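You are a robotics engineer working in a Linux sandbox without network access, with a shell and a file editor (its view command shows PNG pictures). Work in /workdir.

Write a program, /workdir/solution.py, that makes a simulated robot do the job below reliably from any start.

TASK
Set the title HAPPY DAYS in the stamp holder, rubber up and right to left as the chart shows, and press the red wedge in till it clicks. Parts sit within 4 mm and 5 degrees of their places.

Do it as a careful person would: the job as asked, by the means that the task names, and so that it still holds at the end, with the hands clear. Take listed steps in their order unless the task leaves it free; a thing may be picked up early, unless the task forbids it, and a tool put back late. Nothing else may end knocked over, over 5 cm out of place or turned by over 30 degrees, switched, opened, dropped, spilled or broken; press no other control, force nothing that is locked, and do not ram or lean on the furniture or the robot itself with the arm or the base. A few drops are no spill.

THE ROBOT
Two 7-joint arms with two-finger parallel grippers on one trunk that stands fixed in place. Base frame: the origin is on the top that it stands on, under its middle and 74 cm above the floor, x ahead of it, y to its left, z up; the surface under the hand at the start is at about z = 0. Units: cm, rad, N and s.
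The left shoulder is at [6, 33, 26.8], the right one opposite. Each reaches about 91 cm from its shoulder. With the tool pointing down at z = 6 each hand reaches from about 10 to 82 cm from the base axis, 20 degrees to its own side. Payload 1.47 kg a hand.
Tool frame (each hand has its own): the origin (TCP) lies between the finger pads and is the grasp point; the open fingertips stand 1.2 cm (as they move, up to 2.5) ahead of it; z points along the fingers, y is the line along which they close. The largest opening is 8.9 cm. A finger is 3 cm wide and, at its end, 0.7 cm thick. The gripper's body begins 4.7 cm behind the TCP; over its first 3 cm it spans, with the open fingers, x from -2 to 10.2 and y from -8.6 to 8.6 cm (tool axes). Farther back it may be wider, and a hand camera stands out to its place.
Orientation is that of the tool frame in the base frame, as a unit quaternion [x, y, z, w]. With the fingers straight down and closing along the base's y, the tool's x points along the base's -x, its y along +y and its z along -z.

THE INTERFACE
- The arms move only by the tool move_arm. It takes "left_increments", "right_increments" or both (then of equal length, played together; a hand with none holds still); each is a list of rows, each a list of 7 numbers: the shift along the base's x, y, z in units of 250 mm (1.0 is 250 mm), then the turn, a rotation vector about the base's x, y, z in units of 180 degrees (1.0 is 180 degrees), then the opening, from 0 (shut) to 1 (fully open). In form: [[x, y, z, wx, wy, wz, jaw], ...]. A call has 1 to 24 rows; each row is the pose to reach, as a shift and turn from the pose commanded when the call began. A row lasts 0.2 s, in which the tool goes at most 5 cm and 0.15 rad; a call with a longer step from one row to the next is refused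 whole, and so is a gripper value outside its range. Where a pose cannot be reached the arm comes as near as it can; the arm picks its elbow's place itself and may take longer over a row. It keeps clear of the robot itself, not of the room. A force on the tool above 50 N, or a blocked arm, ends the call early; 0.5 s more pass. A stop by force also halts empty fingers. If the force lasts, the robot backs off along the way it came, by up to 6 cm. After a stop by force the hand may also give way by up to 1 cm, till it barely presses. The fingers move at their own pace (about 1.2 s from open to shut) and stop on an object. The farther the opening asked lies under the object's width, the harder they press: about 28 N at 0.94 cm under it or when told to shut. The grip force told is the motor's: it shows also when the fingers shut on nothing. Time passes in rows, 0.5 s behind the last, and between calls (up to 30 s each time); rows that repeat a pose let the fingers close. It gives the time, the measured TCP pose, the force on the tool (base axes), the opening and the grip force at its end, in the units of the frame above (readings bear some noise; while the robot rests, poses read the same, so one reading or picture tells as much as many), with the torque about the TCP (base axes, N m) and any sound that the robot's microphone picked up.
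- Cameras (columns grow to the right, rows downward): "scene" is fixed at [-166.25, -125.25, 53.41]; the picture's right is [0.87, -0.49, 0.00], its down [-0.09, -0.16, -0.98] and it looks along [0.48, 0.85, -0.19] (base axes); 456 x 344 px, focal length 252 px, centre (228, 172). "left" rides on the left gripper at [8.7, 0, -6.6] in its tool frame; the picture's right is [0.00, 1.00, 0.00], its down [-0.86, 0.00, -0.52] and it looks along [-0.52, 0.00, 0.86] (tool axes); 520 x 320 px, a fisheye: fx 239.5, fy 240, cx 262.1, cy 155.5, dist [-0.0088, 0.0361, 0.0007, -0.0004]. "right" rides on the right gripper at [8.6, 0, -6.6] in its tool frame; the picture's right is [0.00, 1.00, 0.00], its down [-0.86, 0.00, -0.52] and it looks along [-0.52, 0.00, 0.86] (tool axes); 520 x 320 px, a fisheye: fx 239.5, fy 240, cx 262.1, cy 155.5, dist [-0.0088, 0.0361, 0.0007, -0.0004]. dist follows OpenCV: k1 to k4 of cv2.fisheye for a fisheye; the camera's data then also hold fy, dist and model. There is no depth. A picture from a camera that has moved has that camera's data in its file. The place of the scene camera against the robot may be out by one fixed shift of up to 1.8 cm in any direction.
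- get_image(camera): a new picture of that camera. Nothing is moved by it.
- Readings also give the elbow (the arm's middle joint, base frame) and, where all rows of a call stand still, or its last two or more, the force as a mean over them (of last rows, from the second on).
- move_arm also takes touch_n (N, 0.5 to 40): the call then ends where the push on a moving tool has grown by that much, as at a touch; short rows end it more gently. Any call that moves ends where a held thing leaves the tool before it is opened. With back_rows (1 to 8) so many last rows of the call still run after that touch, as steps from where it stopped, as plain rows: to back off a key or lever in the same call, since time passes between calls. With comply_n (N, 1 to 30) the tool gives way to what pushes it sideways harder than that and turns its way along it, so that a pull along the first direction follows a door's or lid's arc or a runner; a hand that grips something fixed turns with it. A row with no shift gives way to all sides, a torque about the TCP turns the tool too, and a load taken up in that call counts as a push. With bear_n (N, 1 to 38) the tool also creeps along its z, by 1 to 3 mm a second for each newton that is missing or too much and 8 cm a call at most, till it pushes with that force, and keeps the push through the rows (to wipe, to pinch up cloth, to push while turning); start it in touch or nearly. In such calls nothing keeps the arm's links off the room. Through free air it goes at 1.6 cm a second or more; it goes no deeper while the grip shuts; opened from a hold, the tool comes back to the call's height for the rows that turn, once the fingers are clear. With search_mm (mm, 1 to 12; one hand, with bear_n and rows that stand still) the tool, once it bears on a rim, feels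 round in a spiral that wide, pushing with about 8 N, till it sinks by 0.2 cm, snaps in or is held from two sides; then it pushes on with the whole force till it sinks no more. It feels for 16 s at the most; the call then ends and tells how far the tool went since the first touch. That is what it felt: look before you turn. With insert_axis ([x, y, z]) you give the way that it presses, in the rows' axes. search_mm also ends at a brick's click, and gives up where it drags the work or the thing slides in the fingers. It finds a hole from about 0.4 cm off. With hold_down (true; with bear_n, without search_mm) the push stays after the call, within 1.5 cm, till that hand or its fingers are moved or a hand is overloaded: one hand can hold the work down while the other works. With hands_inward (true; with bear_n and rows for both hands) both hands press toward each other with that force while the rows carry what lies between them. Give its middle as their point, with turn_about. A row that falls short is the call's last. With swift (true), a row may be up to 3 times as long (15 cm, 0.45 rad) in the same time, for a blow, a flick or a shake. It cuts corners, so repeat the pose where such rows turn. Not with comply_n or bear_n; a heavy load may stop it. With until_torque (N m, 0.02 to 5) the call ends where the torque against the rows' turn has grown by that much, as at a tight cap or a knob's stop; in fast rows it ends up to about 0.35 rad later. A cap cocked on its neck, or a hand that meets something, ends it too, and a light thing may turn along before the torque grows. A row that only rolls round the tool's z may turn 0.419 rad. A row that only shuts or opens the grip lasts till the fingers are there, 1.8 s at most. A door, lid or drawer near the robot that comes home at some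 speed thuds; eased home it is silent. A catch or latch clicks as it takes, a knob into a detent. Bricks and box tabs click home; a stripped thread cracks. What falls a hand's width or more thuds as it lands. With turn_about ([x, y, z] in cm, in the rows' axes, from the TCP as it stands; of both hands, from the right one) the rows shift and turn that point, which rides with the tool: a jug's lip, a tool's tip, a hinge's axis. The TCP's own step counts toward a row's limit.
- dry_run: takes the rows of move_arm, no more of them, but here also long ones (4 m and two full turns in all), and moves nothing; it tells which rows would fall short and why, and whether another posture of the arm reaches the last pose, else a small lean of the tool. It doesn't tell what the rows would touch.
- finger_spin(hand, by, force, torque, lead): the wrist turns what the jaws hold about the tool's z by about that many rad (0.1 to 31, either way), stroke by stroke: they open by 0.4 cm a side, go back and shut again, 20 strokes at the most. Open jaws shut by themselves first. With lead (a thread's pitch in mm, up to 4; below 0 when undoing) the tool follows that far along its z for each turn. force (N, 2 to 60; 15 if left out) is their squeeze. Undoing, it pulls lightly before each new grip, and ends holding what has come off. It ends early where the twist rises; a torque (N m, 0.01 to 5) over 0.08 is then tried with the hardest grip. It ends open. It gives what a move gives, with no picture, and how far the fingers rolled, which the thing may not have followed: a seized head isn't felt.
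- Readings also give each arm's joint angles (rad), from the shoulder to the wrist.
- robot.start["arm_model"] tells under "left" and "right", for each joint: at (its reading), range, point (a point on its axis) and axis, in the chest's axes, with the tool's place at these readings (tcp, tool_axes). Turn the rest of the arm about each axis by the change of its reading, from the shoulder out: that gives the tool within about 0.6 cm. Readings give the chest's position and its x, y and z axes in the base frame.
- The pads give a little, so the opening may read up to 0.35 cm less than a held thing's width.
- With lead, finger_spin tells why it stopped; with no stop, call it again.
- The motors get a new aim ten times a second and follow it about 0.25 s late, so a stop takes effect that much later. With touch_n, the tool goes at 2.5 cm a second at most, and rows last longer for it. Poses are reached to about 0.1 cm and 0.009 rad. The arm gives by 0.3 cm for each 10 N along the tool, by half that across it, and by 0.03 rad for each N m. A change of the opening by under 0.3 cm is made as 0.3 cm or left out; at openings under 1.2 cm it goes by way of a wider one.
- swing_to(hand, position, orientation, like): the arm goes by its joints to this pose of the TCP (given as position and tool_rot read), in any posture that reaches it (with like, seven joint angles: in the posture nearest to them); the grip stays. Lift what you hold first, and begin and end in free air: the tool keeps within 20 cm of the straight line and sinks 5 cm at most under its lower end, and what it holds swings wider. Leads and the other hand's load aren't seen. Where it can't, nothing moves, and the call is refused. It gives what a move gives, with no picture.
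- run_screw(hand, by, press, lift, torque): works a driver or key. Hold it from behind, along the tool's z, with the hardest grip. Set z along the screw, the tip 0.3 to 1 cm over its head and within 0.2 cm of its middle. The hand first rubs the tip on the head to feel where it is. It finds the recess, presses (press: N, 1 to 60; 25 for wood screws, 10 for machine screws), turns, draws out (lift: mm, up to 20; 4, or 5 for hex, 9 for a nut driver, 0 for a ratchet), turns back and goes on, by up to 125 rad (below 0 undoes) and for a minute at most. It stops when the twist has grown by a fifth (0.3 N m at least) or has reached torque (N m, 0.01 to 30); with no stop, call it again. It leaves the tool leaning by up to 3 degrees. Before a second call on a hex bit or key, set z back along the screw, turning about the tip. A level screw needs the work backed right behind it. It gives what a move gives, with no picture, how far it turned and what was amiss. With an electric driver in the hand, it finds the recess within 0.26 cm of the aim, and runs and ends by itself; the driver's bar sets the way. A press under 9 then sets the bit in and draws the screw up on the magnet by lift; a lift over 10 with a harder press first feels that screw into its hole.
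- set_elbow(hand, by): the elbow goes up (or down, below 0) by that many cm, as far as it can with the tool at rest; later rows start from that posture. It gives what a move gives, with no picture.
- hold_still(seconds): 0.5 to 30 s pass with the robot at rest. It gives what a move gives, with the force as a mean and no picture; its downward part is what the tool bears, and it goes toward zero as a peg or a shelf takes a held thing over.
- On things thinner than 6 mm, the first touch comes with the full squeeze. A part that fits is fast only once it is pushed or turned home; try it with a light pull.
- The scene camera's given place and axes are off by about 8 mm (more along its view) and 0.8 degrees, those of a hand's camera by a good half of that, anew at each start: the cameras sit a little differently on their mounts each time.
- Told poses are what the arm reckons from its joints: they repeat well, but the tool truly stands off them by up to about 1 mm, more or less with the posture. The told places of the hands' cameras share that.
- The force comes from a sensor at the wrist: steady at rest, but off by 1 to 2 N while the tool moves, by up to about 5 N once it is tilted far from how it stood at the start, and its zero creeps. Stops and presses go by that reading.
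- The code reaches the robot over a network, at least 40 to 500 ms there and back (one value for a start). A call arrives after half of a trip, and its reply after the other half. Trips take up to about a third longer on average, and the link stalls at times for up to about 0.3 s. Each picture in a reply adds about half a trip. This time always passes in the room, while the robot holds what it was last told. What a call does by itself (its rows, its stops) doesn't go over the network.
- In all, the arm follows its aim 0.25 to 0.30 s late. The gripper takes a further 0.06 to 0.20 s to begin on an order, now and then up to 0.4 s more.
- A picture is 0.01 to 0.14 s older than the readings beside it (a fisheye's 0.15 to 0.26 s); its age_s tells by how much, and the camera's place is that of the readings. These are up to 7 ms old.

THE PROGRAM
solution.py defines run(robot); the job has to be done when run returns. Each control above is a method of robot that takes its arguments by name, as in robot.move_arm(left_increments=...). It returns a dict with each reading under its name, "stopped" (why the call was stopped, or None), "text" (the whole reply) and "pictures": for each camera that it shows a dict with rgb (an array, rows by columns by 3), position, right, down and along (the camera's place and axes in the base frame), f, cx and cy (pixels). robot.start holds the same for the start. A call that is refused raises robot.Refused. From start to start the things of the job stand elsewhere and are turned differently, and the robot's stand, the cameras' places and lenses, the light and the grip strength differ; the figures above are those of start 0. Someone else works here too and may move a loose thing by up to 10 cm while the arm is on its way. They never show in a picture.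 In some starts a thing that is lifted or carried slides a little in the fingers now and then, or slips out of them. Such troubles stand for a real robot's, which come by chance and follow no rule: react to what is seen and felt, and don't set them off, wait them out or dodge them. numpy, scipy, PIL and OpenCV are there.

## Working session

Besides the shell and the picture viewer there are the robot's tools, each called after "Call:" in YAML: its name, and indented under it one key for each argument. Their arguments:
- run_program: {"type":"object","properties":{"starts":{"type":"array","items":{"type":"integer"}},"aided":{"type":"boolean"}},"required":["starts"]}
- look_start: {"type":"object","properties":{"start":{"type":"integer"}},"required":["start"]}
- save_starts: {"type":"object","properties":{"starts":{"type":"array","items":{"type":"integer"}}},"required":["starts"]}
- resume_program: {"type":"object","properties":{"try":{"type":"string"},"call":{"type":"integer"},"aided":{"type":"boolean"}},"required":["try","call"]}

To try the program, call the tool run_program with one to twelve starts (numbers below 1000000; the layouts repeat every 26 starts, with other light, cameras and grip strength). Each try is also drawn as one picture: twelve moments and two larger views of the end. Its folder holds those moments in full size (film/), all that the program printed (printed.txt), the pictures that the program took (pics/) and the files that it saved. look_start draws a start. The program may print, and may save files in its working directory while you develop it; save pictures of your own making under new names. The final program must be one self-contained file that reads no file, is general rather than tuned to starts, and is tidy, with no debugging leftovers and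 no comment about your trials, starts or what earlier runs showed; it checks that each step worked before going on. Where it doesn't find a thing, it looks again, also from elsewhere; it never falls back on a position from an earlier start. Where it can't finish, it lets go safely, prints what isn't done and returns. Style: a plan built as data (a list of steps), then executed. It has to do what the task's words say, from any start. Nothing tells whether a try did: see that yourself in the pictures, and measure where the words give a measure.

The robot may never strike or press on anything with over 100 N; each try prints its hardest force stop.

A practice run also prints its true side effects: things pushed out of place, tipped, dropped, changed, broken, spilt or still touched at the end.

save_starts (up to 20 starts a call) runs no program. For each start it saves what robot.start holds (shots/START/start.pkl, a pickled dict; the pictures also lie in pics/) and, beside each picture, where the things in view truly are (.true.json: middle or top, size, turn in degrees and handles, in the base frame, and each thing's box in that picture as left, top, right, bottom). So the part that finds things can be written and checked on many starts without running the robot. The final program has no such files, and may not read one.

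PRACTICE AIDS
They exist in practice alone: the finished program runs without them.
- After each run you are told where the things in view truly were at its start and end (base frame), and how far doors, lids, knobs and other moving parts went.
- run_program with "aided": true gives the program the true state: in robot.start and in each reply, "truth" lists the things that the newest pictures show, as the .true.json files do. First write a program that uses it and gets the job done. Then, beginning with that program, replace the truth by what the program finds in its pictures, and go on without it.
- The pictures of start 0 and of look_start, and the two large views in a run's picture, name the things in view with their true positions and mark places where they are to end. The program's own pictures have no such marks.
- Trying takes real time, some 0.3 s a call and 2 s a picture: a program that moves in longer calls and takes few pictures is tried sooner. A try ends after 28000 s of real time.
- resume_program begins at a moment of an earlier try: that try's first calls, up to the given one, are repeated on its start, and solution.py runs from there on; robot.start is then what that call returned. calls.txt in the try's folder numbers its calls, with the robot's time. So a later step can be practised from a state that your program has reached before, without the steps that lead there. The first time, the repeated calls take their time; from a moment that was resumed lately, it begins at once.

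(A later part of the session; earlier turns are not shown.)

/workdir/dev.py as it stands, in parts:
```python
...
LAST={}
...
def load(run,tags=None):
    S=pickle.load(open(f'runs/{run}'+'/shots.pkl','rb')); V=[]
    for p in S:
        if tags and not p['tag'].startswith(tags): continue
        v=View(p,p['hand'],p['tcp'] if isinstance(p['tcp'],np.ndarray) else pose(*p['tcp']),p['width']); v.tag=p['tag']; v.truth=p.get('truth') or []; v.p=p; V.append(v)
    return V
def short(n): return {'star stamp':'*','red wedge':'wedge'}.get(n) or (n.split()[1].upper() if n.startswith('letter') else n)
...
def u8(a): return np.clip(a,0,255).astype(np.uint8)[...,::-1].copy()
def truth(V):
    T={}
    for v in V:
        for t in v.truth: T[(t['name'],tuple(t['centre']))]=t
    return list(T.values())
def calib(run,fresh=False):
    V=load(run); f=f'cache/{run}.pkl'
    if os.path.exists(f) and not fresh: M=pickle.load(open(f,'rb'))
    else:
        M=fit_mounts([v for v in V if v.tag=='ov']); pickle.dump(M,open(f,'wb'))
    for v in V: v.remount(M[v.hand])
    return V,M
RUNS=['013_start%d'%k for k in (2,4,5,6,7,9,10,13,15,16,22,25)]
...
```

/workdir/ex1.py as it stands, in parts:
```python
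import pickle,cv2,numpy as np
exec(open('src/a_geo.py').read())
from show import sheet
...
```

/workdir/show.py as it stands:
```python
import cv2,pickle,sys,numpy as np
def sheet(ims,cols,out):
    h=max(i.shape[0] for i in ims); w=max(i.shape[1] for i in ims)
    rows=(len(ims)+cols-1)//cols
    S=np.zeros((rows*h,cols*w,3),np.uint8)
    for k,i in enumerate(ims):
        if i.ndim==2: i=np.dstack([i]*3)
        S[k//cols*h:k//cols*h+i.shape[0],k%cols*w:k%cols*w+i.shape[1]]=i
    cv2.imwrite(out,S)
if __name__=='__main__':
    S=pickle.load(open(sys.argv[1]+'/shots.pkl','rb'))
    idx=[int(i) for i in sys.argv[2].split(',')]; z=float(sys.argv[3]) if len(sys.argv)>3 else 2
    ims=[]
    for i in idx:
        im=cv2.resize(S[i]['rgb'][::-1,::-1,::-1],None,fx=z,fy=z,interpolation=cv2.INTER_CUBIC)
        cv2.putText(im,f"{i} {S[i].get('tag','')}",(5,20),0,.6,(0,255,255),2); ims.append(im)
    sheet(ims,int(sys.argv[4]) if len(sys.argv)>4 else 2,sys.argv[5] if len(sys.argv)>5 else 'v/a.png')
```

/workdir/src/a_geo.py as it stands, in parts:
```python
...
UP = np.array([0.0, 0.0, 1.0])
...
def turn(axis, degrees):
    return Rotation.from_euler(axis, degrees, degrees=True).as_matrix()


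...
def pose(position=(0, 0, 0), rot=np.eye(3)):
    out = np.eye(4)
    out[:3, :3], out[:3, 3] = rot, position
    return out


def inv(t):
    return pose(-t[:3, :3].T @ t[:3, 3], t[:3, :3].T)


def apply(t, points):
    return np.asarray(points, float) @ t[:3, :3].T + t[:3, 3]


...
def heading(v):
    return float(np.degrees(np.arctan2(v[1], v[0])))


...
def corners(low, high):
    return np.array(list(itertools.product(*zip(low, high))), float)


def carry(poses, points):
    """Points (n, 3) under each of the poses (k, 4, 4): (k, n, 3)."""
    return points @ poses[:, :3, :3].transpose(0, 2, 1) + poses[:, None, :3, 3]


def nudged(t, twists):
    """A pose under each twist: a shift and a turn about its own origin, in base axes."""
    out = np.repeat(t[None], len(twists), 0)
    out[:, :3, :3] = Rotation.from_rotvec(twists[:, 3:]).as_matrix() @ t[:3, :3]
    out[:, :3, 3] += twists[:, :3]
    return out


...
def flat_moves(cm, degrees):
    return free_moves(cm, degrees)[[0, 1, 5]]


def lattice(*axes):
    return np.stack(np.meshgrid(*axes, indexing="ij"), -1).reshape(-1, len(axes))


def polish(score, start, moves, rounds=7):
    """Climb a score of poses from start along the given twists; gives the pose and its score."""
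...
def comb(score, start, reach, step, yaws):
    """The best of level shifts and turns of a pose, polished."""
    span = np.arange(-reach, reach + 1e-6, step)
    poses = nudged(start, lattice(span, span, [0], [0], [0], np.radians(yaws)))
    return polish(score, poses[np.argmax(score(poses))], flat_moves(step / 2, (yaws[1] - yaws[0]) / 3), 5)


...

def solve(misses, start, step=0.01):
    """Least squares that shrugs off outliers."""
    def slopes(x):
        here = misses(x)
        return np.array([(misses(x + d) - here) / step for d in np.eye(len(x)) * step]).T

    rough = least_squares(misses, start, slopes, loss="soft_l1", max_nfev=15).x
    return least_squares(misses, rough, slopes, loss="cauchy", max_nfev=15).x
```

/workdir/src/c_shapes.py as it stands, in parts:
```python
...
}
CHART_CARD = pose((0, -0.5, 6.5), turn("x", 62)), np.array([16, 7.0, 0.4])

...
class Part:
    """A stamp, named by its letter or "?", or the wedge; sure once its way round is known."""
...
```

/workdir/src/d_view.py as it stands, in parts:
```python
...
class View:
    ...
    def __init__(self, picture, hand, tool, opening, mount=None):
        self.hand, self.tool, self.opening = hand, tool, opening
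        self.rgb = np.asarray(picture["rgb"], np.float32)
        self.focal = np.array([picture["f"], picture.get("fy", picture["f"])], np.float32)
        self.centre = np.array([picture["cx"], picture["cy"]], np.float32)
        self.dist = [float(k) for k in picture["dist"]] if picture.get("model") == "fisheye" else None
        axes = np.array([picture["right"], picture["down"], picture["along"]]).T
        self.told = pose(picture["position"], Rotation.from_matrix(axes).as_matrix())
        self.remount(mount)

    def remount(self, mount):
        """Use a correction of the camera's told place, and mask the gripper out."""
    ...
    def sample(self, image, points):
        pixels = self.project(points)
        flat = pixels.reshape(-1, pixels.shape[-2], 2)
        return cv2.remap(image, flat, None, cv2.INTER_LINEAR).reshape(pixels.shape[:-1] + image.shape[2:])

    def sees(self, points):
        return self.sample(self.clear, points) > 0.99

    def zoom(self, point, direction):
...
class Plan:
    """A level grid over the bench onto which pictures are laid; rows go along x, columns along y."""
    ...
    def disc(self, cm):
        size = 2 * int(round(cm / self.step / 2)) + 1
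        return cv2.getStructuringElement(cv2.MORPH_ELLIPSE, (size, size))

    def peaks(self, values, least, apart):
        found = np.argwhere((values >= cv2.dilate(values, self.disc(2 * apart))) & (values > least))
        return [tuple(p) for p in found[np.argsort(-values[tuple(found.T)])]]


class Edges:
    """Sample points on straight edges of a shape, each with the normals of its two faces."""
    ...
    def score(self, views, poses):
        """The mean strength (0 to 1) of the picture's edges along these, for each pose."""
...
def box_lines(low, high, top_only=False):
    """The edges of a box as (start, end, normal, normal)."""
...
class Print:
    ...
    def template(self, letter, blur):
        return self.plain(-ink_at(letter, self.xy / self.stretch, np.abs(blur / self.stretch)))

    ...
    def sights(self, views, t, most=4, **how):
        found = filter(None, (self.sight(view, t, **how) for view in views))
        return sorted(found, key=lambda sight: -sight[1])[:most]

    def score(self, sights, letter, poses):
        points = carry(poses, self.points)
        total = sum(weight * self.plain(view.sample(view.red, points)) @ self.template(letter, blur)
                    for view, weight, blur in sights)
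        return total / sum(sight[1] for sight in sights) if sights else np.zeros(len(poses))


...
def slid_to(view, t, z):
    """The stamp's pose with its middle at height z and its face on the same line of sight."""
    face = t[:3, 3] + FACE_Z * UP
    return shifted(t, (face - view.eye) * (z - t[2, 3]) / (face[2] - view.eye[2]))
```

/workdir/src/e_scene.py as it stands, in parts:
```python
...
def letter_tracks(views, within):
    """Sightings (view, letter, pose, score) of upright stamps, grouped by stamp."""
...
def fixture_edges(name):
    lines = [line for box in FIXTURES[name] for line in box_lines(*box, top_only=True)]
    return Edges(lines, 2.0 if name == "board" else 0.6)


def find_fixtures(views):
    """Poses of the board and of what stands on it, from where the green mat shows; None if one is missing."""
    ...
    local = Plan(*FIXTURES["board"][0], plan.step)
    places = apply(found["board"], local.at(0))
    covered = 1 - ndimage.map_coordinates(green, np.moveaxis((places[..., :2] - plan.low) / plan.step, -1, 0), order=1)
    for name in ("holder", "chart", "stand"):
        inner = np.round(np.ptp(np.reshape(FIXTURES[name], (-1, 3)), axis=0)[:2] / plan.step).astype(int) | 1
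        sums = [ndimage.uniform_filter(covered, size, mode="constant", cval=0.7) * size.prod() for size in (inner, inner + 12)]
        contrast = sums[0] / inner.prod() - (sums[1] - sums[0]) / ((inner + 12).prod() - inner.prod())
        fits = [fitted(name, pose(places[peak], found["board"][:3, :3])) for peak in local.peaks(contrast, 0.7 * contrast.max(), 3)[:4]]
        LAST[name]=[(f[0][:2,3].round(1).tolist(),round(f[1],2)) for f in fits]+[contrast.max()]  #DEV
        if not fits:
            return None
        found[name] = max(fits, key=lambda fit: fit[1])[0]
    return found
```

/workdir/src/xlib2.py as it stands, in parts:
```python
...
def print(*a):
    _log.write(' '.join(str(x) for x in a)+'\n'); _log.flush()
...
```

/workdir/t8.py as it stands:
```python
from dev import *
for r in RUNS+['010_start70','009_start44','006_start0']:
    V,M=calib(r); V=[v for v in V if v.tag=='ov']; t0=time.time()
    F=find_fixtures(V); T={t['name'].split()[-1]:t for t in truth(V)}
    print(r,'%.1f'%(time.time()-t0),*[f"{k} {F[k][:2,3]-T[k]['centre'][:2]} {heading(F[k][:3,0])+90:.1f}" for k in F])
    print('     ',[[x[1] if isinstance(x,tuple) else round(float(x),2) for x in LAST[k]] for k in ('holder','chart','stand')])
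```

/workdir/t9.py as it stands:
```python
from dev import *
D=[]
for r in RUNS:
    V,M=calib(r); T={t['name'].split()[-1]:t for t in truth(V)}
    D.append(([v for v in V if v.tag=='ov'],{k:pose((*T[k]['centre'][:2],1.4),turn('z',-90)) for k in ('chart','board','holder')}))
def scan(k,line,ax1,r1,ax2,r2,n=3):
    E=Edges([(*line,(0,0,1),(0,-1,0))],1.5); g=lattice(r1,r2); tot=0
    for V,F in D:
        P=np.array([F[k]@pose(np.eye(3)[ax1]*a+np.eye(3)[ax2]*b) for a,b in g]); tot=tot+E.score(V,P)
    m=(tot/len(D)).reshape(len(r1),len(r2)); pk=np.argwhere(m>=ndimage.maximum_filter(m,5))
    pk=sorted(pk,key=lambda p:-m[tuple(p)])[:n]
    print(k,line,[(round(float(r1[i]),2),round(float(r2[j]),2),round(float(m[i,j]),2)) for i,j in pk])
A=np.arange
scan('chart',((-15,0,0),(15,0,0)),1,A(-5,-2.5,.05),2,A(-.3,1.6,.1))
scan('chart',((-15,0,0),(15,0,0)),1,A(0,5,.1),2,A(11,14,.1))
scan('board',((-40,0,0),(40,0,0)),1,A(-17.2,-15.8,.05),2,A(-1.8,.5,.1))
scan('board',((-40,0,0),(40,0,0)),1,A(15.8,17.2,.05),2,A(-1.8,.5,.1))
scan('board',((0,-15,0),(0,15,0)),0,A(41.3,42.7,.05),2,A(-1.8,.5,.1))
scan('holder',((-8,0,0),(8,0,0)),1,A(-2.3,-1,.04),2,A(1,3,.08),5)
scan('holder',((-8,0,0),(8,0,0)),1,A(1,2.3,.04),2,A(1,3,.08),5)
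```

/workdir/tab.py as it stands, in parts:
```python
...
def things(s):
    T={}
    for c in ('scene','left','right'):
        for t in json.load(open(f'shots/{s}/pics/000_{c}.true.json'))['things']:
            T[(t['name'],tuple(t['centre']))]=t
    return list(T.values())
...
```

```bash
cd /workdir && cat >> t9.py <<'E'
for a in range(54,72,2):
    E=Edges([((x,-3.5,.6),(x,-3.5+13.5*np.cos(np.radians(a)),.6+13.5*np.sin(np.radians(a))),(0,0,1),(0,-1,0)) for x in (-16,16)],1.)
    print(a,np.mean([E.score(V,F['chart'][None]) for V,F in D]).round(2),end='; ')
E
sed -i '/^scan/d' t9.py; python3 t9.py
python3 - <<'E'
s=open('/workdir/src/e_scene.py').read()
s=s.replace('''    lines = [line for box in FIXTURES[name] for line in box_lines(*box, top_only=True)]
    return Edges(lines, 2.0 if name == "board" else 0.6)
''','''    if name == "board":
        return Edges(box_lines((-41.8, -16.3, -1), (41.8, 16.3, 0), top_only=True), 2.0)
    lines = [line for box in FIXTURES[name] for line in box_lines(*box, top_only=True)]
    if name == "chart":
        frame, half = CHART_CARD
        lines += [(*apply(frame, line[:2]), UP, UP) for line in box_lines(-half, half, top_only=True)]
    return Edges(lines, 0.6)
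''')
s=s.replace('''        LAST[name]=[(f[0][:2,3].round(1).tolist(),round(f[1],2)) for f in fits]+[contrast.max()]  #DEV
''','')
s+='''

# ------------------------------------------------------- finding the parts

ATTITUDES = (np.eye(3), turn("x", 90), turn("y", 90))
HALF_TURNS = (np.eye(3), turn("z", 180), turn("x", 180), turn("y", 180))


def floors(fixtures, point):
    """The heights on which something near a point may rest."""
    def inside(name, half):
        return float((half - np.abs(apply(inv(fixtures[name]), point)[:2])).min())

    on_board = inside("board", FIXTURES["board"][0][1][:2])
    levels = [(0.0, on_board < 1.5), (MAT_Z, on_board > -1.5), (FLOOR_Z, inside("holder", CHANNEL_HALF) > -1.2),
              (MAT_Z + 0.4, inside("stand", (2, 1.8)) > -0.5)]
    return [z for z, near in levels if near]


def resting(size, point, rot, floor):
    return pose((point[0], point[1], floor + np.abs(rot[2]) @ size / 2), rot)


def nearest_views(views, point, most):
    ball = point + corners((-1, -1, -0.7), (1, 1, 0.7))
    return sorted((view for view in views if view.sees(ball).mean() > 0.8), key=lambda view: np.linalg.norm(view.eye - point))[:most]


def stamp_score(views, letter, t):
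    """A score for poses near t from a stamp's rubber, label and edges."""
    rubber, label, near = RUBBER.sights(views, t), LABEL.sights(views, t, slant=0.45), nearest_views(views, t[:3, 3], 4)
    return lambda poses: (RUBBER.score(rubber, letter, poses) + 0.2 * LABEL.score(label, letter, poses)
                          + 0.6 * STAMP_EDGES.score(near, poses))


def label_shows(views, letter, t):
    """From -1, where the label's side is seen to be blank, to 1, where the label is seen on it."""
    votes = []
    for view, weight, blur in LABEL.sights(views, t, most=3, slant=0.35):
        poses = nudged(t, lattice(*[(-0.1, 0, 0.1)] * 3, [0], [0], [0]))
        match = LABEL.score([(view, weight, blur)], letter, poses)
        values = view.sample(view.red, apply(poses[match.argmax()], LABEL.points))
        depth = values @ LABEL.template(letter, blur) / np.sqrt(len(values)) / (values.mean() + 1)
        votes.append((weight, np.clip(min((match.max() - 0.55) / 0.2, (depth - 0.04) / 0.03), -1, 1)))
    return sum(weight * vote for weight, vote in votes) / (sum(weight for weight, _ in votes) + 15)


def upright_stamps(views, fixtures):
    found = []
    for track in letter_tracks(views, 0.9):
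        view, letter, t, _ = track[0]
        fits = []
        for floor in floors(fixtures, t[:3, 3]):
            start = slid_to(view, t, floor + STAMP[2] / 2)
            fits.append(polish(stamp_score(views, letter, start), start, flat_moves(0.06, 3), 4))
        t = max(fits, key=lambda fit: fit[1])[0]
        match = RUBBER.score(RUBBER.sights(views, t), letter, t[None])[0]
        outline = STAMP_EDGES.score(nearest_views(views, t[:3, 3] + UP, 4), t[None])[0]
        LAST.setdefault('up',[]).append((letter,t,match,outline,len(track)))  #DEV
        if match > 0.7 and outline > 0.25:
            lead = 2.0
            if letter in "HSO":
                lead = label_shows(views, letter, t) - label_shows(views, letter, t @ pose(rot=HALF_TURNS[1]))
            LAST.setdefault('lead',[]).append((letter,round(abs(lead),1)))  #DEV
            found.append((match, Part(letter, t @ pose(rot=HALF_TURNS[int(lead < 0)]), abs(lead) > 0.8)))
    return thinned(found)


def thinned(scored, kept=()):
    """Parts by falling score, without those that would overlap a better or a kept one."""
    parts = list(kept)
    for _, part in sorted(scored, key=lambda pair: -pair[0]):
        if all(np.linalg.norm(part.at - other.at) > 1.45 for other in parts):
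            parts.append(part)
    return parts[len(kept):]
'''
open('/workdir/src/e_scene.py','w').write(s)
E
cat >> dev.py <<'E'
def scene(r):
    V,M=calib(r); f=f'cache/{r}_fix.pkl'
    if not os.path.exists(f): pickle.dump(find_fixtures([v for v in V if v.tag=='ov']),open(f,'wb'))
    return V,pickle.load(open(f,'rb'))
def near_truth(T,p,name=None):
    c=[t for t in T if (short(t['name']) in OUTLINES or t['name']=='red wedge') and name in (None,short(t['name']))]
    t=min(c,key=lambda t:np.linalg.norm(p-t['centre'])) if c else None
    return t if t and np.linalg.norm(p-t['centre'])<1.2 else None
wrap=lambda a,m=360:(a+m/2)%m-m/2
ALL=RUNS+['010_start70','009_start44','006_start0']
E
python3 t8.py | grep -v '\[\[' | cut -c1-120 | head -0; cat > t10.py <<'E'
from dev import *
for r in ALL:
    V,F=scene(r); V=[v for v in V if v.tag=='ov']; t0=time.time(); LAST.clear()
    P=upright_stamps(V,F); T=truth(V); E=[]; bad=[]
    for p in P:
        t=near_truth(T,p.at,p.name)
        if t: E.append([*(p.at-t['centre']),wrap(heading(p.pose[:3,0])-t['yaw']) if p.sure else 0])
        else: bad.append((p.name,p.at))
    good=np.array([u[2:4] for u in LAST['up'] if near_truth(T,u[1][:3,3],u[0])])
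    print(r,'%.1f'%(time.time()-t0),len(P),np.abs(E).max(0),bad,'min',good.min(0),'false',[(u[0],round(u[2],2),round(u[3],2)) for u in LAST['up'] if not near_truth(T,u[1][:3,3],u[0])],[(a,float(b)) for a,b in LAST['lead'] if a in 'HS'], (F['chart']-F['holder'])[0,3].round(1))
E
python3 t10.py | sed 's/np.float64//g'
```

```text
54 0.54; 56 0.58; 58 0.63; 60 0.67; 62 0.65; 64 0.57; 66 0.52; 68 0.48; 70 0.44; 013_start2 2.1 14 [0.08 0.09 0.05 1.89] [] min [0.81 0.3 ] false [('*', (0.47), (0.06)), ('*', (-0.09), (0.13)), ('*', (0.6), (0.09)), ('A', (0.68), (0.07)), ('*', (0.69), (0.11)), ('*', (0.73), (0.11)), ('*', (0.92), (0.24)), ('*', (0.91), (0.19)), ('*', (-0.2), (0.11)), ('*', (0.54), (0.17)), ('*', (0.78), (0.08)), ('*', (0.74), (0.11)), ('*', (0.48), (0.17)), ('*', (0.54), (0.22)), ('*', (0.22), (0.15)), ('*', (0.37), (0.11)), ('*', (0.56), (0.13)), ('A', (0.55), (0.14)), ('A', (0.66), (0.11)), ('Y', (0.7), (0.14)), ('*', (0.25), (0.11)), ('*', (0.85), (0.1)), ('A', (0.8), (0.14)), ('A', (0.82), (0.16)), ('*', (0.84), (0.23)), ('*', (0.62), (0.15)), ('*', (0.75), (0.09)), ('A', (0.33), (0.17)), ('*', (0.83), (0.2)), ('A', (0.81), (0.13)), ('Y', (0.46), (0.13)), ('*', (0.59), (0.11))] [('S', 0.6), ('H', 0.0)] 18.7
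013_start4 1.6 13 [  0.07   0.07   0.05 179.5 ] [] min [0.88 0.34] false [('A', (0.04), (0.21)), ('A', (0.69), (0.11)), ('*', (0.78), (0.12)), ('*', (0.73), (0.08)), ('*', (0.93), (0.21)), ('*', (0.6), (0.27)), ('*', (0.91), (0.2)), ('*', (0.69), (0.24)), ('*', (-0.19), (0.12)), ('A', (0.6), (0.14)), ('*', (0.63), (0.13)), ('A', (0.44), (0.17)), ('A', (0.35), (0.09)), ('A', (0.54), (0.23)), ('*', (0.65), (0.13)), ('A', (0.3), (0.14)), ('A', (0.13), (0.17)), ('A', (0.65), (0.19)), ('Y', (0.7), (0.14)), ('A', (0.81), (0.18))] [('H', 0.0), ('S', 0.8)] 18.7
013_start5 1.3 15 [0.04 0.05 0.05 1.06] [('*', array([58.34,  8.13,  1.65])), ('*', array([58.45, -3.16,  1.65]))] min [0.93 0.41] false [('*', (0.7), (0.1)), ('*', (0.74), (0.11)), ('A', (0.59), (0.25)), ('*', (0.79), (0.13)), ('*', (0.89), (0.22)), ('*', (0.66), (0.24)), ('*', (0.76), (0.28)), ('A', (0.71), (0.13)), ('*', (0.5), (0.31)), ('P', (0.68), (0.31)), ('*', (0.6), (0.14)), ('A', (0.58), (0.2)), ('A', (0.23), (0.17)), ('A', (0.81), (0.18)), ('*', (0.75), (0.27)), ('Y', (0.5), (0.16)), ('A', (0.29), (0.17))] [('H', 0.0), ('S', 0.2)] 18.7
013_start6 1.4 15 [0.05 0.1  0.05 0.92] [('*', array([ 58.33, -15.67,   1.65])), ('*', array([ 58.09, -13.28,   1.65]))] min [0.8  0.41] false [('*', (0.24), (0.17)), ('*', (0.92), (0.25)), ('*', (0.66), (0.25)), ('*', (0.84), (0.14)), ('*', (0.72), (0.07)), ('*', (0.48), (0.15)), ('*', (0.61), (0.17)), ('*', (0.92), (0.24)), ('*', (0.76), (0.28)), ('*', (0.64), (0.16)), ('*', (0.76), (0.09)), ('*', (0.8), (0.12)), ('*', (0.82), (0.13)), ('A', (0.42), (0.15)), ('A', (0.58), (0.14)), ('A', (0.86), (0.15)), ('A', (0.46), (0.15)), ('A', (0.8), (0.21)), ('*', (0.73), (0.12)), ('A', (0.67), (0.24)), ('A', (0.29), (0.16)), ('*', (0.38), (0.13)), ('A', (0.68), (0.21)), ('*', (0.44), (0.08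)), ('A', (0.8), (0.19)), ('*', (0.57), (0.14))] [('S', 0.0), ('H', 0.0)] 18.7
013_start7 1.4 12 [0.08 0.05 0.05 0.65] [] min [0.87 0.4 ] false [('*', (0.55), (0.06)), ('*', (0.55), (0.12)), ('*', (0.67), (0.12)), ('A', (0.44), (0.24)), ('*', (0.45), (0.22)), ('*', (0.77), (0.12)), ('*', (0.65), (0.2)), ('*', (0.21), (0.11)), ('*', (0.84), (0.09)), ('*', (0.61), (0.3)), ('*', (0.49), (0.2)), ('*', (0.63), (0.26)), ('*', (0.24), (0.21)), ('*', (0.73), (0.14)), ('A', (0.51), (0.16)), ('*', (0.49), (0.12)), ('A', (0.55), (0.12)), ('*', (0.6), (0.16)), ('*', (0.36), (0.12)), ('*', (0.44), (0.16)), ('Y', (0.67), (0.14)), ('A', (0.67), (0.17)), ('A', (0.82), (0.19)), ('A', (0.22), (0.14)), ('*', (0.58), (0.11)), ('A', (0.56), (0.22)), ('A', (0.61), (0.13)), ('A', (0.81), (0.16))] [('H', 0.3)] 18.7
013_start9 1.4 13 [0.08 0.1  0.05 3.47] [] min [0.81 0.39] false [('A', (0.8), (0.39)), ('A', (0.59), (0.18)), ('*', (0.78), (0.11)), ('*', (0.69), (0.11)), ('*', (0.72), (0.12)), ('*', (0.64), (0.24)), ('A', (0.3), (0.1)), ('*', (0.91), (0.21)), ('*', (0.48), (0.26)), ('*', (-0.09), (0.26)), ('*', (-0.16), (0.28)), ('*', (0.0), (0.22)), ('A', (0.8), (0.57)), ('*', (0.65), (0.11)), ('*', (0.44), (0.11)), ('A', (0.53), (0.21)), ('A', (0.56), (0.19)), ('*', (0.32), (0.12)), ('*', (0.01), (0.09)), ('*', (0.46), (0.14)), ('Y', (0.5), (0.13)), ('A', (0.83), (0.14)), ('*', (0.6), (0.21)), ('*', (0.34), (0.1)), ('A', (0.57), (0.13)), ('A', (0.77), (0.13))] [('S', 0.2), ('H', 0.0)] 18.7
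013_start10 2.0 13 [0.09 0.13 0.05 2.54] [] min [0.92 0.4 ] false [('*', (0.48), (0.09)), ('A', (0.36), (0.28)), ('*', (0.46), (0.16)), ('*', (0.42), (0.13)), ('*', (0.49), (0.25)), ('*', (0.44), (0.16)), ('A', (0.64), (0.1)), ('*', (0.5), (0.15)), ('*', (0.54), (0.13)), ('*', (0.71), (0.23)), ('*', (0.43), (0.1)), ('*', (0.76), (0.12)), ('*', (0.48), (0.12)), ('*', (0.45), (0.21)), ('P', (0.43), (0.22)), ('*', (0.26), (0.08)), ('Y', (0.4), (0.16)), ('Y', (0.45), (0.12)), ('*', (0.67), (0.2)), ('*', (0.63), (0.16)), ('V', (0.55), (0.14)), ('A', (0.42), (0.1)), ('A', (0.43), (0.11)), ('A', (0.51), (0.18)), ('A', (0.42), (0.15)), ('*', (0.56), (0.14)), ('A', (0.45), (0.13)), ('*', (0.37), (0.15)), ('Y', (0.51), (0.16)), ('Y', (0.66), (0.16)), ('Y', (0.21), (0.12))] [('H', 0.0)] 18.8
013_start13 1.4 14 [0.1  0.1  0.05 1.22] [('V', array([58.  ,  1.35,  1.65]))] min [0.84 0.33] false [('A', (0.7), (0.2)), ('*', (0.62), (0.1)), ('*', (0.86), (0.13)), ('A', (0.75), (0.14)), ('*', (0.25), (0.12)), ('*', (0.72), (0.21)), ('*', (0.78), (0.11)), ('*', (0.34), (0.32)), ('*', (0.54), (0.27)), ('*', (0.57), (0.13)), ('V', (0.85), (0.26)), ('A', (0.47), (0.14)), ('*', (0.62), (0.15)), ('A', (0.84), (0.16)), ('*', (0.65), (0.1)), ('*', (0.59), (0.15)), ('A', (0.56), (0.15)), ('Y', (0.69), (0.15)), ('*', (0.59), (0.18)), ('*', (0.71), (0.1)), ('*', (0.65), (0.15))] [('S', 0.8), ('H', 0.0)] 18.7
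013_start15 1.8 14 [0.14 0.07 0.05 1.07] [('A', array([57.77,  4.23,  1.65]))] min [0.9  0.37] false [('*', (0.71), (0.09)), ('*', (0.67), (0.25)), ('*', (0.76), (0.08)), ('A', (0.65), (0.11)), ('*', (0.47), (0.12)), ('A', (0.79), (0.29)), ('*', (0.87), (0.1)), ('*', (0.4), (0.27)), ('*', (0.9), (0.22)), ('*', (0.89), (0.22)), ('*', (0.53), (0.16)), ('A', (0.42), (0.17)), ('*', (0.76), (0.06)), ('*', (0.68), (0.11)), ('*', (0.69), (0.11)), ('A', (0.37), (0.17)), ('A', (0.7), (0.1)), ('Y', (0.47), (0.12)), ('*', (0.04), (0.08)), ('Y', (0.67), (0.14)), ('A', (0.67), (0.18)), ('A', (0.73), (0.14))] [('H', 0.0), ('S', 0.6)] 18.6
013_start16 1.6 13 [0.08 0.06 0.05 1.13] [] min [0.86 0.38] false [('*', (0.93), (0.22)), ('*', (0.71), (0.05)), ('*', (0.92), (0.22)), ('*', (0.04), (0.17)), ('*', (0.64), (0.18)), ('*', (0.23), (0.11)), ('*', (0.54), (0.21)), ('*', (0.57), (0.25)), ('*', (0.19), (0.13)), ('*', (0.69), (0.09)), ('*', (0.74), (0.13)), ('A', (0.89), (0.08)), ('*', (0.8), (0.08)), ('*', (0.57), (0.24)), ('A', (0.4), (0.17)), ('A', (0.42), (0.12)), ('A', (0.81), (0.2)), ('*', (0.51), (0.16)), ('A', (0.47), (0.23)), ('*', (0.72), (0.12)), ('*', (0.41), (0.14)), ('A', (0.67), (0.17)), ('A', (0.1), (0.14)), ('A', (0.65), (0.12)), ('Y', (0.6), (0.16)), ('A', (0.81), (0.19)), ('*', (0.57), (0.13)), ('*', (0.33), (0.12))] [('S', 0.0), ('H', 0.0)] 18.7
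013_start22 2.0 14 [0.07 0.05 0.05 1.03] [('*', array([51.38,  7.95,  1.65]))] min [0.93 0.34] false [('A', (0.54), (0.11)), ('*', (0.4), (0.16)), ('*', (0.63), (0.17)), ('*', (0.4), (0.13)), ('A', (0.57), (0.2)), ('*', (0.59), (0.11)), ('*', (0.29), (0.09)), ('*', (0.34), (0.13)), ('*', (0.66), (0.19)), ('*', (0.38), (0.14)), ('*', (0.43), (0.13)), ('*', (0.51), (0.15)), ('*', (0.17), (0.13)), ('*', (0.53), (0.16)), ('*', (0.76), (0.29)), ('Y', (0.51), (0.11)), ('A', (0.24), (0.15)), ('*', (0.56), (0.11)), ('V', (0.5), (0.13)), ('*', (0.67), (0.12)), ('V', (0.18), (0.14)), ('*', (0.41), (0.17)), ('*', (0.53), (0.14)), ('A', (0.61), (0.2)), ('P', (-0.02), (0.14)), ('Y', (0.41), (0.16)), ('A', (0.78), (0.18)), ('*', (0.6), (0.13)), ('A', (0.78), (0.19)), ('V', (0.37), (0.14)), ('A', (0.58), (0.18))] [('H', 0.0)] 18.7
013_start25 1.5 16 [0.06 0.06 0.05 1.7 ] [('*', array([58.47, -1.16,  1.65])), ('*', array([58.37,  0.96,  1.65]))] min [0.89 0.37] false [('A', (0.78), (0.24)), ('*', (0.82), (0.12)), ('*', (0.8), (0.13)), ('*', (0.93), (0.25)), ('*', (0.81), (0.11)), ('*', (0.75), (0.29)), ('*', (0.9), (0.19)), ('A', (0.59), (0.13)), ('*', (0.59), (0.14)), ('P', (0.51), (0.22)), ('A', (0.48), (0.23)), ('A', (0.36), (0.16)), ('*', (-0.03), (0.09)), ('Y', (0.65), (0.15)), ('A', (0.82), (0.22)), ('A', (0.41), (0.15))] [('H', 0.0), ('S', 0.0)] 18.7
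010_start70 1.3 14 [0.13 0.09 0.05 0.98] [] min [0.87 0.37] false [('*', (0.79), (0.1)), ('*', (0.43), (0.13)), ('*', (0.63), (0.13)), ('*', (0.14), (0.07)), ('*', (-0.17), (0.12)), ('*', (0.7), (0.12)), ('*', (0.28), (0.08)), ('*', (0.76), (0.1)), ('A', (0.59), (0.12)), ('*', (0.6), (0.11)), ('*', (0.46), (0.12)), ('A', (0.49), (0.1)), ('*', (0.67), (0.1))] [('H', 0.0), ('S', 0.9)] 18.7
009_start44 1.5 14 [0.04 0.06 0.05 1.28] [] min [0.87 0.38] false [('*', (0.73), (0.11)), ('A', (0.13), (0.15)), ('*', (0.33), (0.15)), ('*', (0.38), (0.12)), ('*', (0.75), (0.09)), ('A', (0.65), (0.1)), ('P', (0.45), (0.1)), ('*', (0.41), (0.06)), ('A', (0.1), (0.11)), ('*', (0.04), (0.12)), ('A', (0.63), (0.15)), ('*', (0.55), (0.15)), ('*', (0.46), (0.16)), ('*', (0.51), (0.12)), ('*', (0.48), (0.1)), ('A', (0.5), (0.22)), ('*', (0.18), (0.07))] [('H', 0.0), ('S', 0.9)] 18.7
006_start0 1.2 14 [0.13 0.09 0.05 0.69] [] min [0.88 0.33] false [('A', (0.17), (0.08)), ('*', (0.67), (0.19)), ('A', (0.45), (0.13)), ('*', (0.72), (0.18)), ('*', (0.78), (0.12)), ('A', (0.57), (0.11)), ('*', (-0.04), (0.11)), ('*', (0.76), (0.09)), ('*', (0.23), (0.17)), ('*', (0.31), (0.11)), ('V', (0.6), (0.15)), ('*', (0.05), (0.19))] [('S', 0.0), ('H', 0.0)] 18.8Traceback (most recent call last):
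  File "/workdir/t8.py", line 6, in <module>
    print('     ',[[x[1] if isinstance(x,tuple) else round(float(x),2) for x in LAST[k]] for k in ('holder','chart','stand')])
                                                                                ~~~~^^^
KeyError: 'holder'
```

```bash
cd /workdir && rm cache/*_fix.pkl && python3 - <<'E'
import re
def sub(f,a,b):
    s=open(f).read(); assert a in s,(f,a); open(f,'w').write(s.replace(a,b))
sub('src/c_shapes.py','pose((0, -0.5, 6.5), turn("x", 62)), np.array([16, 7.0, 0.4])','pose((0, 0.09, 6.55), turn("x", 60.5)), np.array([16, 6.95, 0.2])')
sub('src/a_geo.py','def solve(misses','''def pierced(eye, points, frame, half):
    """Which lines of sight from an eye to points pass through a box."""
    back = inv(frame)
    start = apply(back, eye)
    run = apply(back, points) - start + 1e-9
    a, b = (-half - start) / run, (half - start) / run
    return np.maximum(np.minimum(a, b).max(-1), 0) < np.minimum(np.maximum(a, b).min(-1), 1)


def solve(misses''')
sub('src/d_view.py','''        return self.sample(self.clear, points) > 0.99
''','''        seen = self.sample(self.clear, points) > 0.99
        for frame, half in self.screens:
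            seen &= ~pierced(self.eye, points, frame, half)
        return seen
''')
sub('src/d_view.py','''        self.remount(mount)

''','''        self.screens = []
        self.remount(mount)

''')
sub('dev.py','''    return V,pickle.load(open(f,'rb'))''','''    F=pickle.load(open(f,'rb'))
    for v in V: v.screens=[(F['chart']@CHART_CARD[0],CHART_CARD[1])]
    return V,F''')
open('ed.py','w').write('''def sub(f,a,b,n=1):
    f=f if '.' in f else f'/workdir/src/{f}.py'
    s=open(f).read(); assert s.count(a)>=1 and (n==0 or s.count(a)==n),(f,s.count(a),a); open(f,'w').write(s.replace(a,b))
''')
E
cat > t10.py <<'E'
from dev import *
G=[];B=[]
for r in ALL:
    V,F=scene(r); V=[v for v in V if v.tag=='ov']; t0=time.time(); LAST.clear()
    P=upright_stamps(V,F); T=truth(V); E=[]; bad=[]
    for p in P:
        t=near_truth(T,p.at,p.name)
        if t: E.append([*(p.at-t['centre']),wrap(heading(p.pose[:3,0])-t['yaw'],180)])
        else: bad.append((p.name,p.at))
    for u in LAST['up']: (G if near_truth(T,u[1][:3,3],u[0]) else B).append((round(float(u[2]+u[3]),2),r[4:],u[0],round(float(u[2]),2),u[4],u[1][:3,3].round(1).tolist()))
    print(r,len(P),np.abs(E).max(0),bad,(F['chart']-F['holder'])[0,3].round(1))
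for g in sorted(G)[:8]: print('true',g)
for g in sorted(B)[-8:]: print('false',g)
E
python3 t10.py
```

```text
013_start2 14 [0.08 0.09 0.05 1.89] [] 18.0
013_start4 13 [0.07 0.07 0.05 1.03] [] 18.0
013_start5 13 [0.04 0.05 0.05 1.06] [] 18.0
013_start6 13 [0.05 0.1  0.05 0.92] [] 18.0
013_start7 12 [0.08 0.05 0.05 0.65] [] 18.0
013_start9 13 [0.08 0.1  0.05 3.47] [] 18.0
013_start10 13 [0.09 0.13 0.05 2.54] [] 18.0
013_start13 13 [0.1  0.1  0.05 1.22] [] 18.0
013_start15 13 [0.14 0.07 0.05 1.07] [] 18.0
013_start16 13 [0.08 0.06 0.05 1.13] [] 18.0
013_start22 13 [0.07 0.05 0.05 1.03] [] 18.0
013_start25 14 [0.06 0.06 0.05 1.7 ] [] 18.0
010_start70 14 [0.13 0.09 0.05 0.98] [] 18.0
009_start44 14 [0.04 0.06 0.05 1.28] [] 17.9
006_start0 14 [0.13 0.09 0.05 0.98] [] 18.0
true (1.22, 'start2', 'A', 0.87, 6, [22.0, -11.3, 3.0])
true (1.25, 'start0', 'Y', 0.92, 2, [22.2, -43.3, 3.0])
true (1.25, 'start2', '*', 0.81, 2, [46.6, 11.5, 3.0])
true (1.25, 'start2', 'H', 0.81, 3, [32.5, 14.5, 3.0])
true (1.25, 'start9', 'Y', 0.86, 6, [19.3, -29.7, 1.6])
true (1.27, 'start2', 'Y', 0.97, 5, [18.8, -33.7, 1.6])
true (1.28, 'start9', 'R', 0.81, 4, [39.5, -15.9, 3.0])
true (1.29, 'start2', 'A', 0.93, 4, [20.6, 12.3, 3.0])
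false (0.78, 'start4', '*', 0.65, 1, [-0.4, 2.3, 1.6])
false (0.79, 'start15', '*', 0.68, 1, [-0.5, 1.9, 1.6])
false (0.79, 'start15', '*', 0.69, 1, [-0.4, -2.2, 1.6])
false (0.79, 'start6', '*', 0.64, 1, [-0.5, 1.4, 1.6])
false (0.8, 'start22', '*', 0.67, 1, [-0.6, 2.2, 1.6])
false (0.85, 'start2', '*', 0.74, 1, [-0.4, -1.8, 1.6])
false (1.19, 'start9', 'A', 0.8, 1, [19.3, -29.7, 1.6])
false (1.37, 'start9', 'A', 0.8, 1, [25.6, 29.9, 3.0])
```

```bash
cd /workdir && cat >> src/e_scene.py <<'E'


def block_score(views, poses):
    """How much each pose looks like a stamp's block: edges where it has them, and no mat or metal inside."""
    inside = carry(poses, corners(-0.3 * STAMP, 0.3 * STAMP))
    wooden = np.mean([view.sample(view.warm, inside) for view in views], axis=(0, 2))
    return STAMP_EDGES.score(views, poses) * np.minimum(1, 1.15 * wooden)


def fallen_stamps(views, fixtures, known, plan):
    """Blocks of a stamp's size whose rubber doesn't look up."""
    ground = plan.at(0)
    on_board = (np.abs(apply(inv(fixtures["board"]), ground)[..., :2]) < FIXTURES["board"][0][1][:2]).all(2)
    middles = plan.at(1.0 + MAT_Z * on_board)
    busy, count = np.zeros((2, *on_board.shape), np.float32)
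    for view in views:
        reach = np.linalg.norm(middles - view.eye, axis=2)
        weight = view.sees(middles) * (reach < 1.8 * view.eye[2]) / reach ** 2
        slopes = view.sample(view.slopes, middles)
        strength = np.sqrt(slopes[..., 0] + slopes[..., 2])
        wooden = cv2.blur(view.sample(view.warm, middles), plan.disc(1.5).shape) ** 4
        busy += weight * wooden * cv2.blur(strength / (strength + 0.15) * (weight > 0), plan.disc(3.2).shape)
        count += weight
    busy /= count + 1e-4
    for part in known:
        busy[np.linalg.norm(plan.xy - part.at[:2], axis=2) < 1.7] = 0
    found = []
    for peak in plan.peaks(busy, 0.15, 1.0)[:40]:
        near = nearest_views(views, middles[peak], 5)
        if len(near) >= 2:
            fits = [comb(lambda p: block_score(near, p), resting(STAMP, middles[peak], rot, floor), 1.0, 0.25, np.arange(0, 180, 12))
                    for rot in ATTITUDES for floor in floors(fixtures, middles[peak])]
            t, value = max(fits, key=lambda fit: fit[1])
            LAST.setdefault('fall',[]).append((t,value,busy[peak],[round(f[1],2) for f in fits],len(near)))  #DEV
            if value > 0.3:
                found.append((value, Part("?", t, False)))
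    LAST['busy']=busy  #DEV
    return thinned(found, known)
E
python3 - <<'E'
from ed import sub
sub('d_view','''    @cached_property
    def slopes''','''    @cached_property
    def warm(self):
        """1 on wood and rubber, 0 on the mat and on grey or white things."""
        r, g, b = cv2.split(self.smooth)
        return np.clip((r - np.minimum(g, b)) / (r + 10) * 8, 0, 1) * (1 - self.green)

    @cached_property
    def slopes''')
E
cat > t11.py <<'E'
from dev import *
G=[];B=[];ims=[]
for r in RUNS:
    V,F=scene(r); V=[v for v in V if v.tag=='ov']; LAST.clear()
    f=f'cache/{r}_up.pkl'
    if not os.path.exists(f): pickle.dump([(p.name,p.pose) for p in upright_stamps(V,F)],open(f,'wb'))
    P=[Part(*a) for a in pickle.load(open(f,'rb'))]; T=truth(V); t0=time.time()
    w=[t for t in T if t['name']=='red wedge'][0]; P.append(Part('wedge',pose(w['centre'])))
    L=fallen_stamps(V,F,P,Plan((2,-60),(60,60),.25)); ims.append(u8(np.dstack([LAST['busy'][::-1,::-1]*600]*3)))
    LT=[t for t in T if t.get('tilt',0)>45]
    print(r,'%.1f'%(time.time()-t0),len(LAST['fall']),'lying',len(LT),end=' ')
    for k,(t,val,b,fits,n) in enumerate(LAST['fall']):
        q=near_truth(LT,t[:3,3])
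        if q: print('|',k,(t[:3,3]-q['centre']),'%.2f %.2f'%(val,b),fits,n,end=' ')
        elif all(np.linalg.norm(t[:3,3]-p.at)>1.45 for p in P): B.append((round(val,2),r[4:],apply(inv(F['board']),t[:3,3]).round(1).tolist(),t[:2,3].round(0).tolist(),n))
    print()
for b in sorted(B)[-12:]: print(b)
sheet(ims,3,'v/a.png')
E
python3 t11.py
```

```text
013_start2 11.4 35 lying 0 
013_start4 11.8 37 lying 1 | 12 [0.13 0.12 0.  ] 0.43 0.41 [0.28, 0.31, 0.43] 5 
013_start5 12.0 39 lying 1 | 11 [ 0.11 -0.01  0.  ] 0.46 0.38 [0.27, 0.32, 0.46] 5 
013_start6 10.8 35 lying 1 | 7 [-0.01  0.06  0.  ] 0.48 0.43 [0.29, 0.36, 0.48] 5 
013_start7 12.0 37 lying 2 | 8 [-0.1  -0.03  0.  ] 0.42 0.44 [0.25, 0.32, 0.42] 5 | 9 [0.01 0.04 0.  ] 0.41 0.43 [0.32, 0.23, 0.41, 0.27, 0.25, 0.26] 5 | 10 [0.01 0.05 0.  ] 0.41 0.43 [0.32, 0.41, 0.31] 5 
013_start9 12.8 37 lying 1 | 7 [0.15 0.14 0.  ] 0.46 0.46 [0.31, 0.46, 0.34] 5 
013_start10 11.5 37 lying 1 | 12 [0.06 0.11 0.  ] 0.41 0.40 [0.24, 0.28, 0.41] 5 
013_start13 12.0 37 lying 1 | 12 [-0.11  0.13  0.  ] 0.44 0.40 [0.25, 0.33, 0.44] 5 
013_start15 11.7 37 lying 1 | 9 [0.05 0.02 0.  ] 0.47 0.48 [0.31, 0.47, 0.34] 5 
013_start16 11.3 34 lying 1 | 9 [-0.09  0.02  0.  ] 0.42 0.40 [0.26, 0.31, 0.42] 5 
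013_start22 10.8 37 lying 1 | 7 [0.1  0.07 0.  ] 0.50 0.46 [0.36, 0.5, 0.35] 5 | 8 [0.12 0.01 0.  ] 0.49 0.45 [0.33, 0.49, 0.32] 5 
013_start25 10.6 39 lying 0 
(0.42, 'start25', [0.2, -8.6, 1.2], [28.0, 3.0], 5)
(0.43, 'start10', [-27.2, 2.9, 0.9], [35.0, 25.0], 5)
(0.43, 'start13', [-27.2, 2.8, 0.9], [40.0, 25.0], 5)
(0.43, 'start6', [-27.3, 2.8, 0.9], [40.0, 20.0], 5)
(0.43, 'start6', [-0.2, -8.7, 1.2], [28.0, -7.0], 5)
(0.44, 'start15', [-8.2, -6.5, 2.0], [30.0, 16.0], 5)
(0.44, 'start22', [-27.1, 2.9, 0.9], [35.0, 30.0], 5)
(0.44, 'start25', [-26.5, 2.8, 0.9], [40.0, 29.0], 5)
(0.44, 'start5', [0.3, -8.7, 1.2], [28.0, 3.0], 5)
(0.44, 'start6', [9.7, -6.1, 2.1], [31.0, -17.0], 5)
(0.45, 'start16', [-26.5, 2.9, 0.9], [40.0, 19.0], 5)
(0.45, 'start7', [-27.3, 2.8, 1.3], [40.0, 20.0], 5)
```

View /workdir/v/a.png

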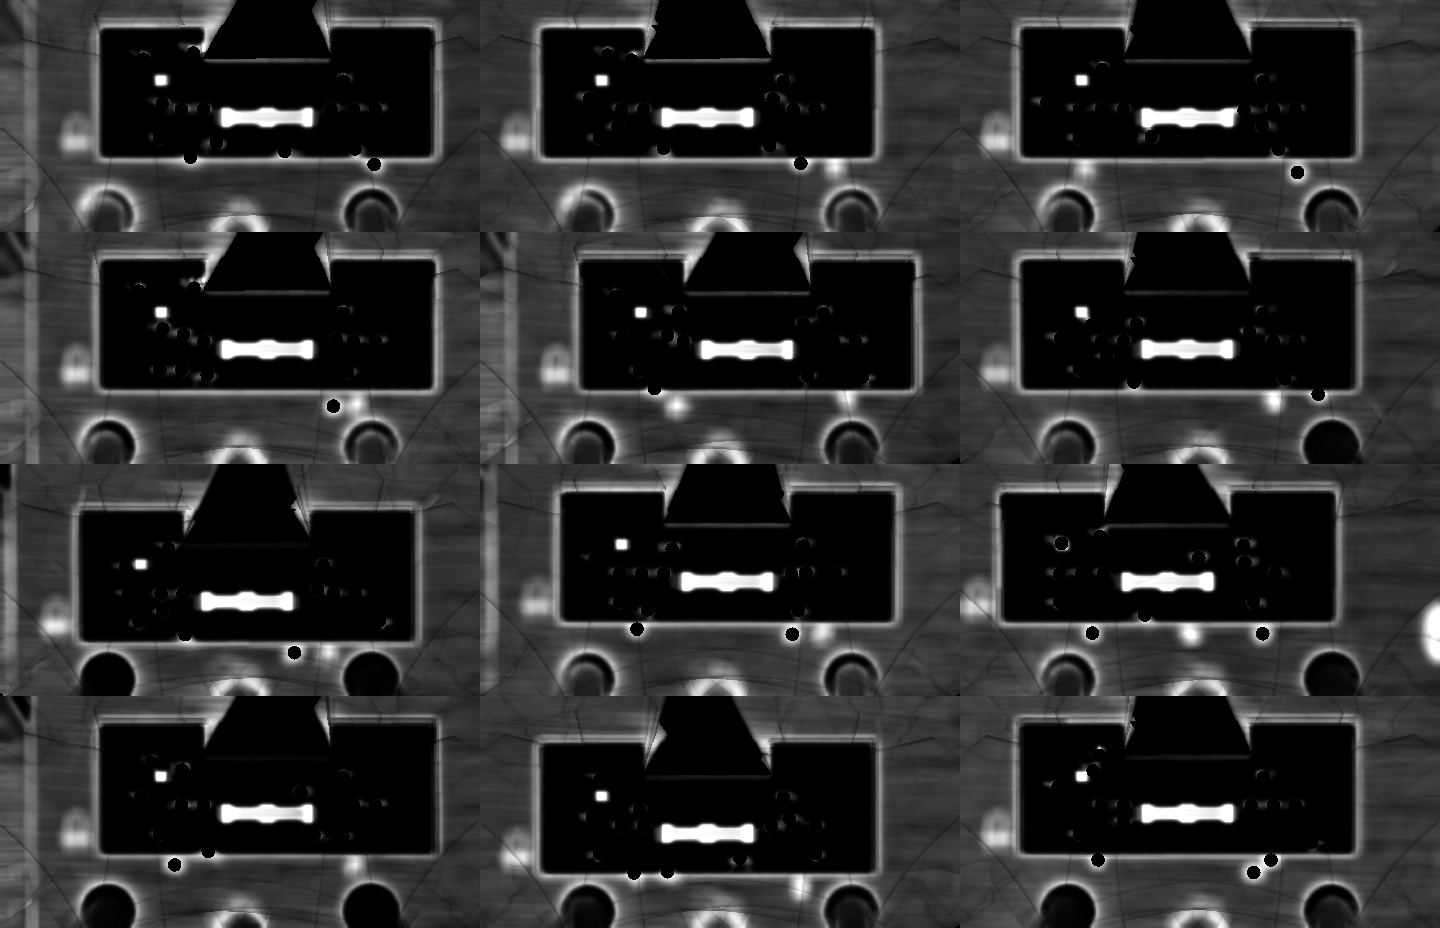

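```bash
cd /workdir && cat > t12.py <<'E'
from dev import *
def feat(c): 
    c=np.array(c); return np.c_[(c[:,0]-c[:,1])/(c[:,0]+c[:,1]+10),(c[:,2]-c[:,1])/(c[:,0]+c[:,1]+10)]
for r in ALL:
    V,F=scene(r); T=truth(V); w=[t for t in T if t['name']=='red wedge'][0]; W=pose(w['centre'],turn('z',w['yaw']))
    top=[];side=[];pink=[];wood=[];brown=[]
    for v in V:
        if v.tag not in('ov','wedge') or v.hand!='left': continue
        g=lambda p:v.sample(v.smooth,np.array([p]))[0]
        if v.sees(W[None,:3,3]).all():
            top.append(g(apply(W,(0,0,1.55)))); side.append(g(apply(W,(0,0,.3))))
        p=apply(F['holder'],(0,0,1.15))
        if v.sees(p[None]).all(): brown.append(g(p))
        for t in T:
            if short(t['name']) in 'V*A' and t['tilt']<1:
                S=pose(t['centre'],turn('z',t['yaw'])); p=apply(S,(.55,-.75 if short(t['name'])=='V' else .8,1.6))
                if v.sees(p[None]).all() and np.linalg.norm(p-v.eye)<35: pink.append(g(p)); wood.append(g(apply(S,(0,0,-.8))))
    f=lambda a:'%.2f..%.2f/%.2f'%(*np.percentile(feat(a)[:,0],[5,95]),np.median(feat(a)[:,1]))
    print(r[4:].ljust(8),'top',f(top),'side',f(side),'pink',f(pink),'wood',f(wood),'brown',f(brown))
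E
python3 t12.py
```

```text
start2   top 0.36..0.43/-0.00 side 0.36..0.45/-0.01 pink 0.12..0.15/-0.06 wood 0.07..0.14/-0.10 brown 0.14..0.18/-0.09
start4   top 0.35..0.45/0.01 side 0.41..0.46/0.00 pink 0.14..0.16/-0.06 wood 0.07..0.16/-0.08 brown 0.14..0.18/-0.08
start5   top 0.34..0.45/0.01 side 0.39..0.46/0.01 pink 0.11..0.15/-0.05 wood 0.08..0.14/-0.13 brown 0.14..0.17/-0.07
start6   top 0.36..0.44/0.02 side 0.40..0.46/0.02 pink 0.10..0.15/-0.04 wood 0.05..0.14/-0.13 brown 0.12..0.18/-0.08
start7   top 0.34..0.43/0.02 side 0.33..0.44/0.01 pink 0.11..0.14/-0.04 wood 0.05..0.12/-0.12 brown 0.15..0.18/-0.07
start9   top 0.36..0.45/0.02 side 0.34..0.45/0.02 pink 0.07..0.16/-0.04 wood 0.07..0.15/-0.04 brown 0.15..0.18/-0.07
start10  top 0.31..0.42/0.03 side 0.37..0.42/0.03 pink 0.10..0.12/-0.03 wood -0.00..0.12/-0.09 brown 0.10..0.14/-0.05
start13  top 0.35..0.45/0.02 side 0.34..0.45/0.01 pink 0.13..0.15/-0.04 wood 0.06..0.16/-0.09 brown 0.14..0.17/-0.08
start15  top 0.41..0.45/0.02 side 0.40..0.46/0.01 pink 0.12..0.16/-0.04 wood 0.05..0.15/-0.09 brown 0.13..0.18/-0.06
start16  top 0.34..0.42/0.04 side 0.37..0.42/0.03 pink 0.10..0.13/-0.03 wood 0.07..0.12/-0.12 brown 0.11..0.15/-0.06
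start22  top 0.33..0.43/0.02 side 0.37..0.42/0.02 pink 0.09..0.14/-0.03 wood 0.05..0.14/-0.07 brown 0.11..0.16/-0.06
start25  top 0.36..0.41/0.04 side 0.37..0.45/0.02 pink 0.11..0.14/-0.03 wood 0.06..0.12/-0.08 brown 0.12..0.15/-0.06
start70  top 0.42..0.44/0.04 side 0.39..0.45/0.04 pink 0.03..0.15/-0.01 wood 0.09..0.15/-0.03 brown 0.15..0.17/-0.04
start44  top 0.41..0.42/0.04 side 0.39..0.41/0.03 pink 0.04..0.14/-0.02 wood 0.08..0.14/-0.04 brown 0.15..0.17/-0.05
start0   top 0.41..0.44/0.03 side 0.40..0.42/0.02 pink -0.33..0.15/-0.04 wood -0.33..0.15/-0.08 brown 0.17..0.18/-0.06
```

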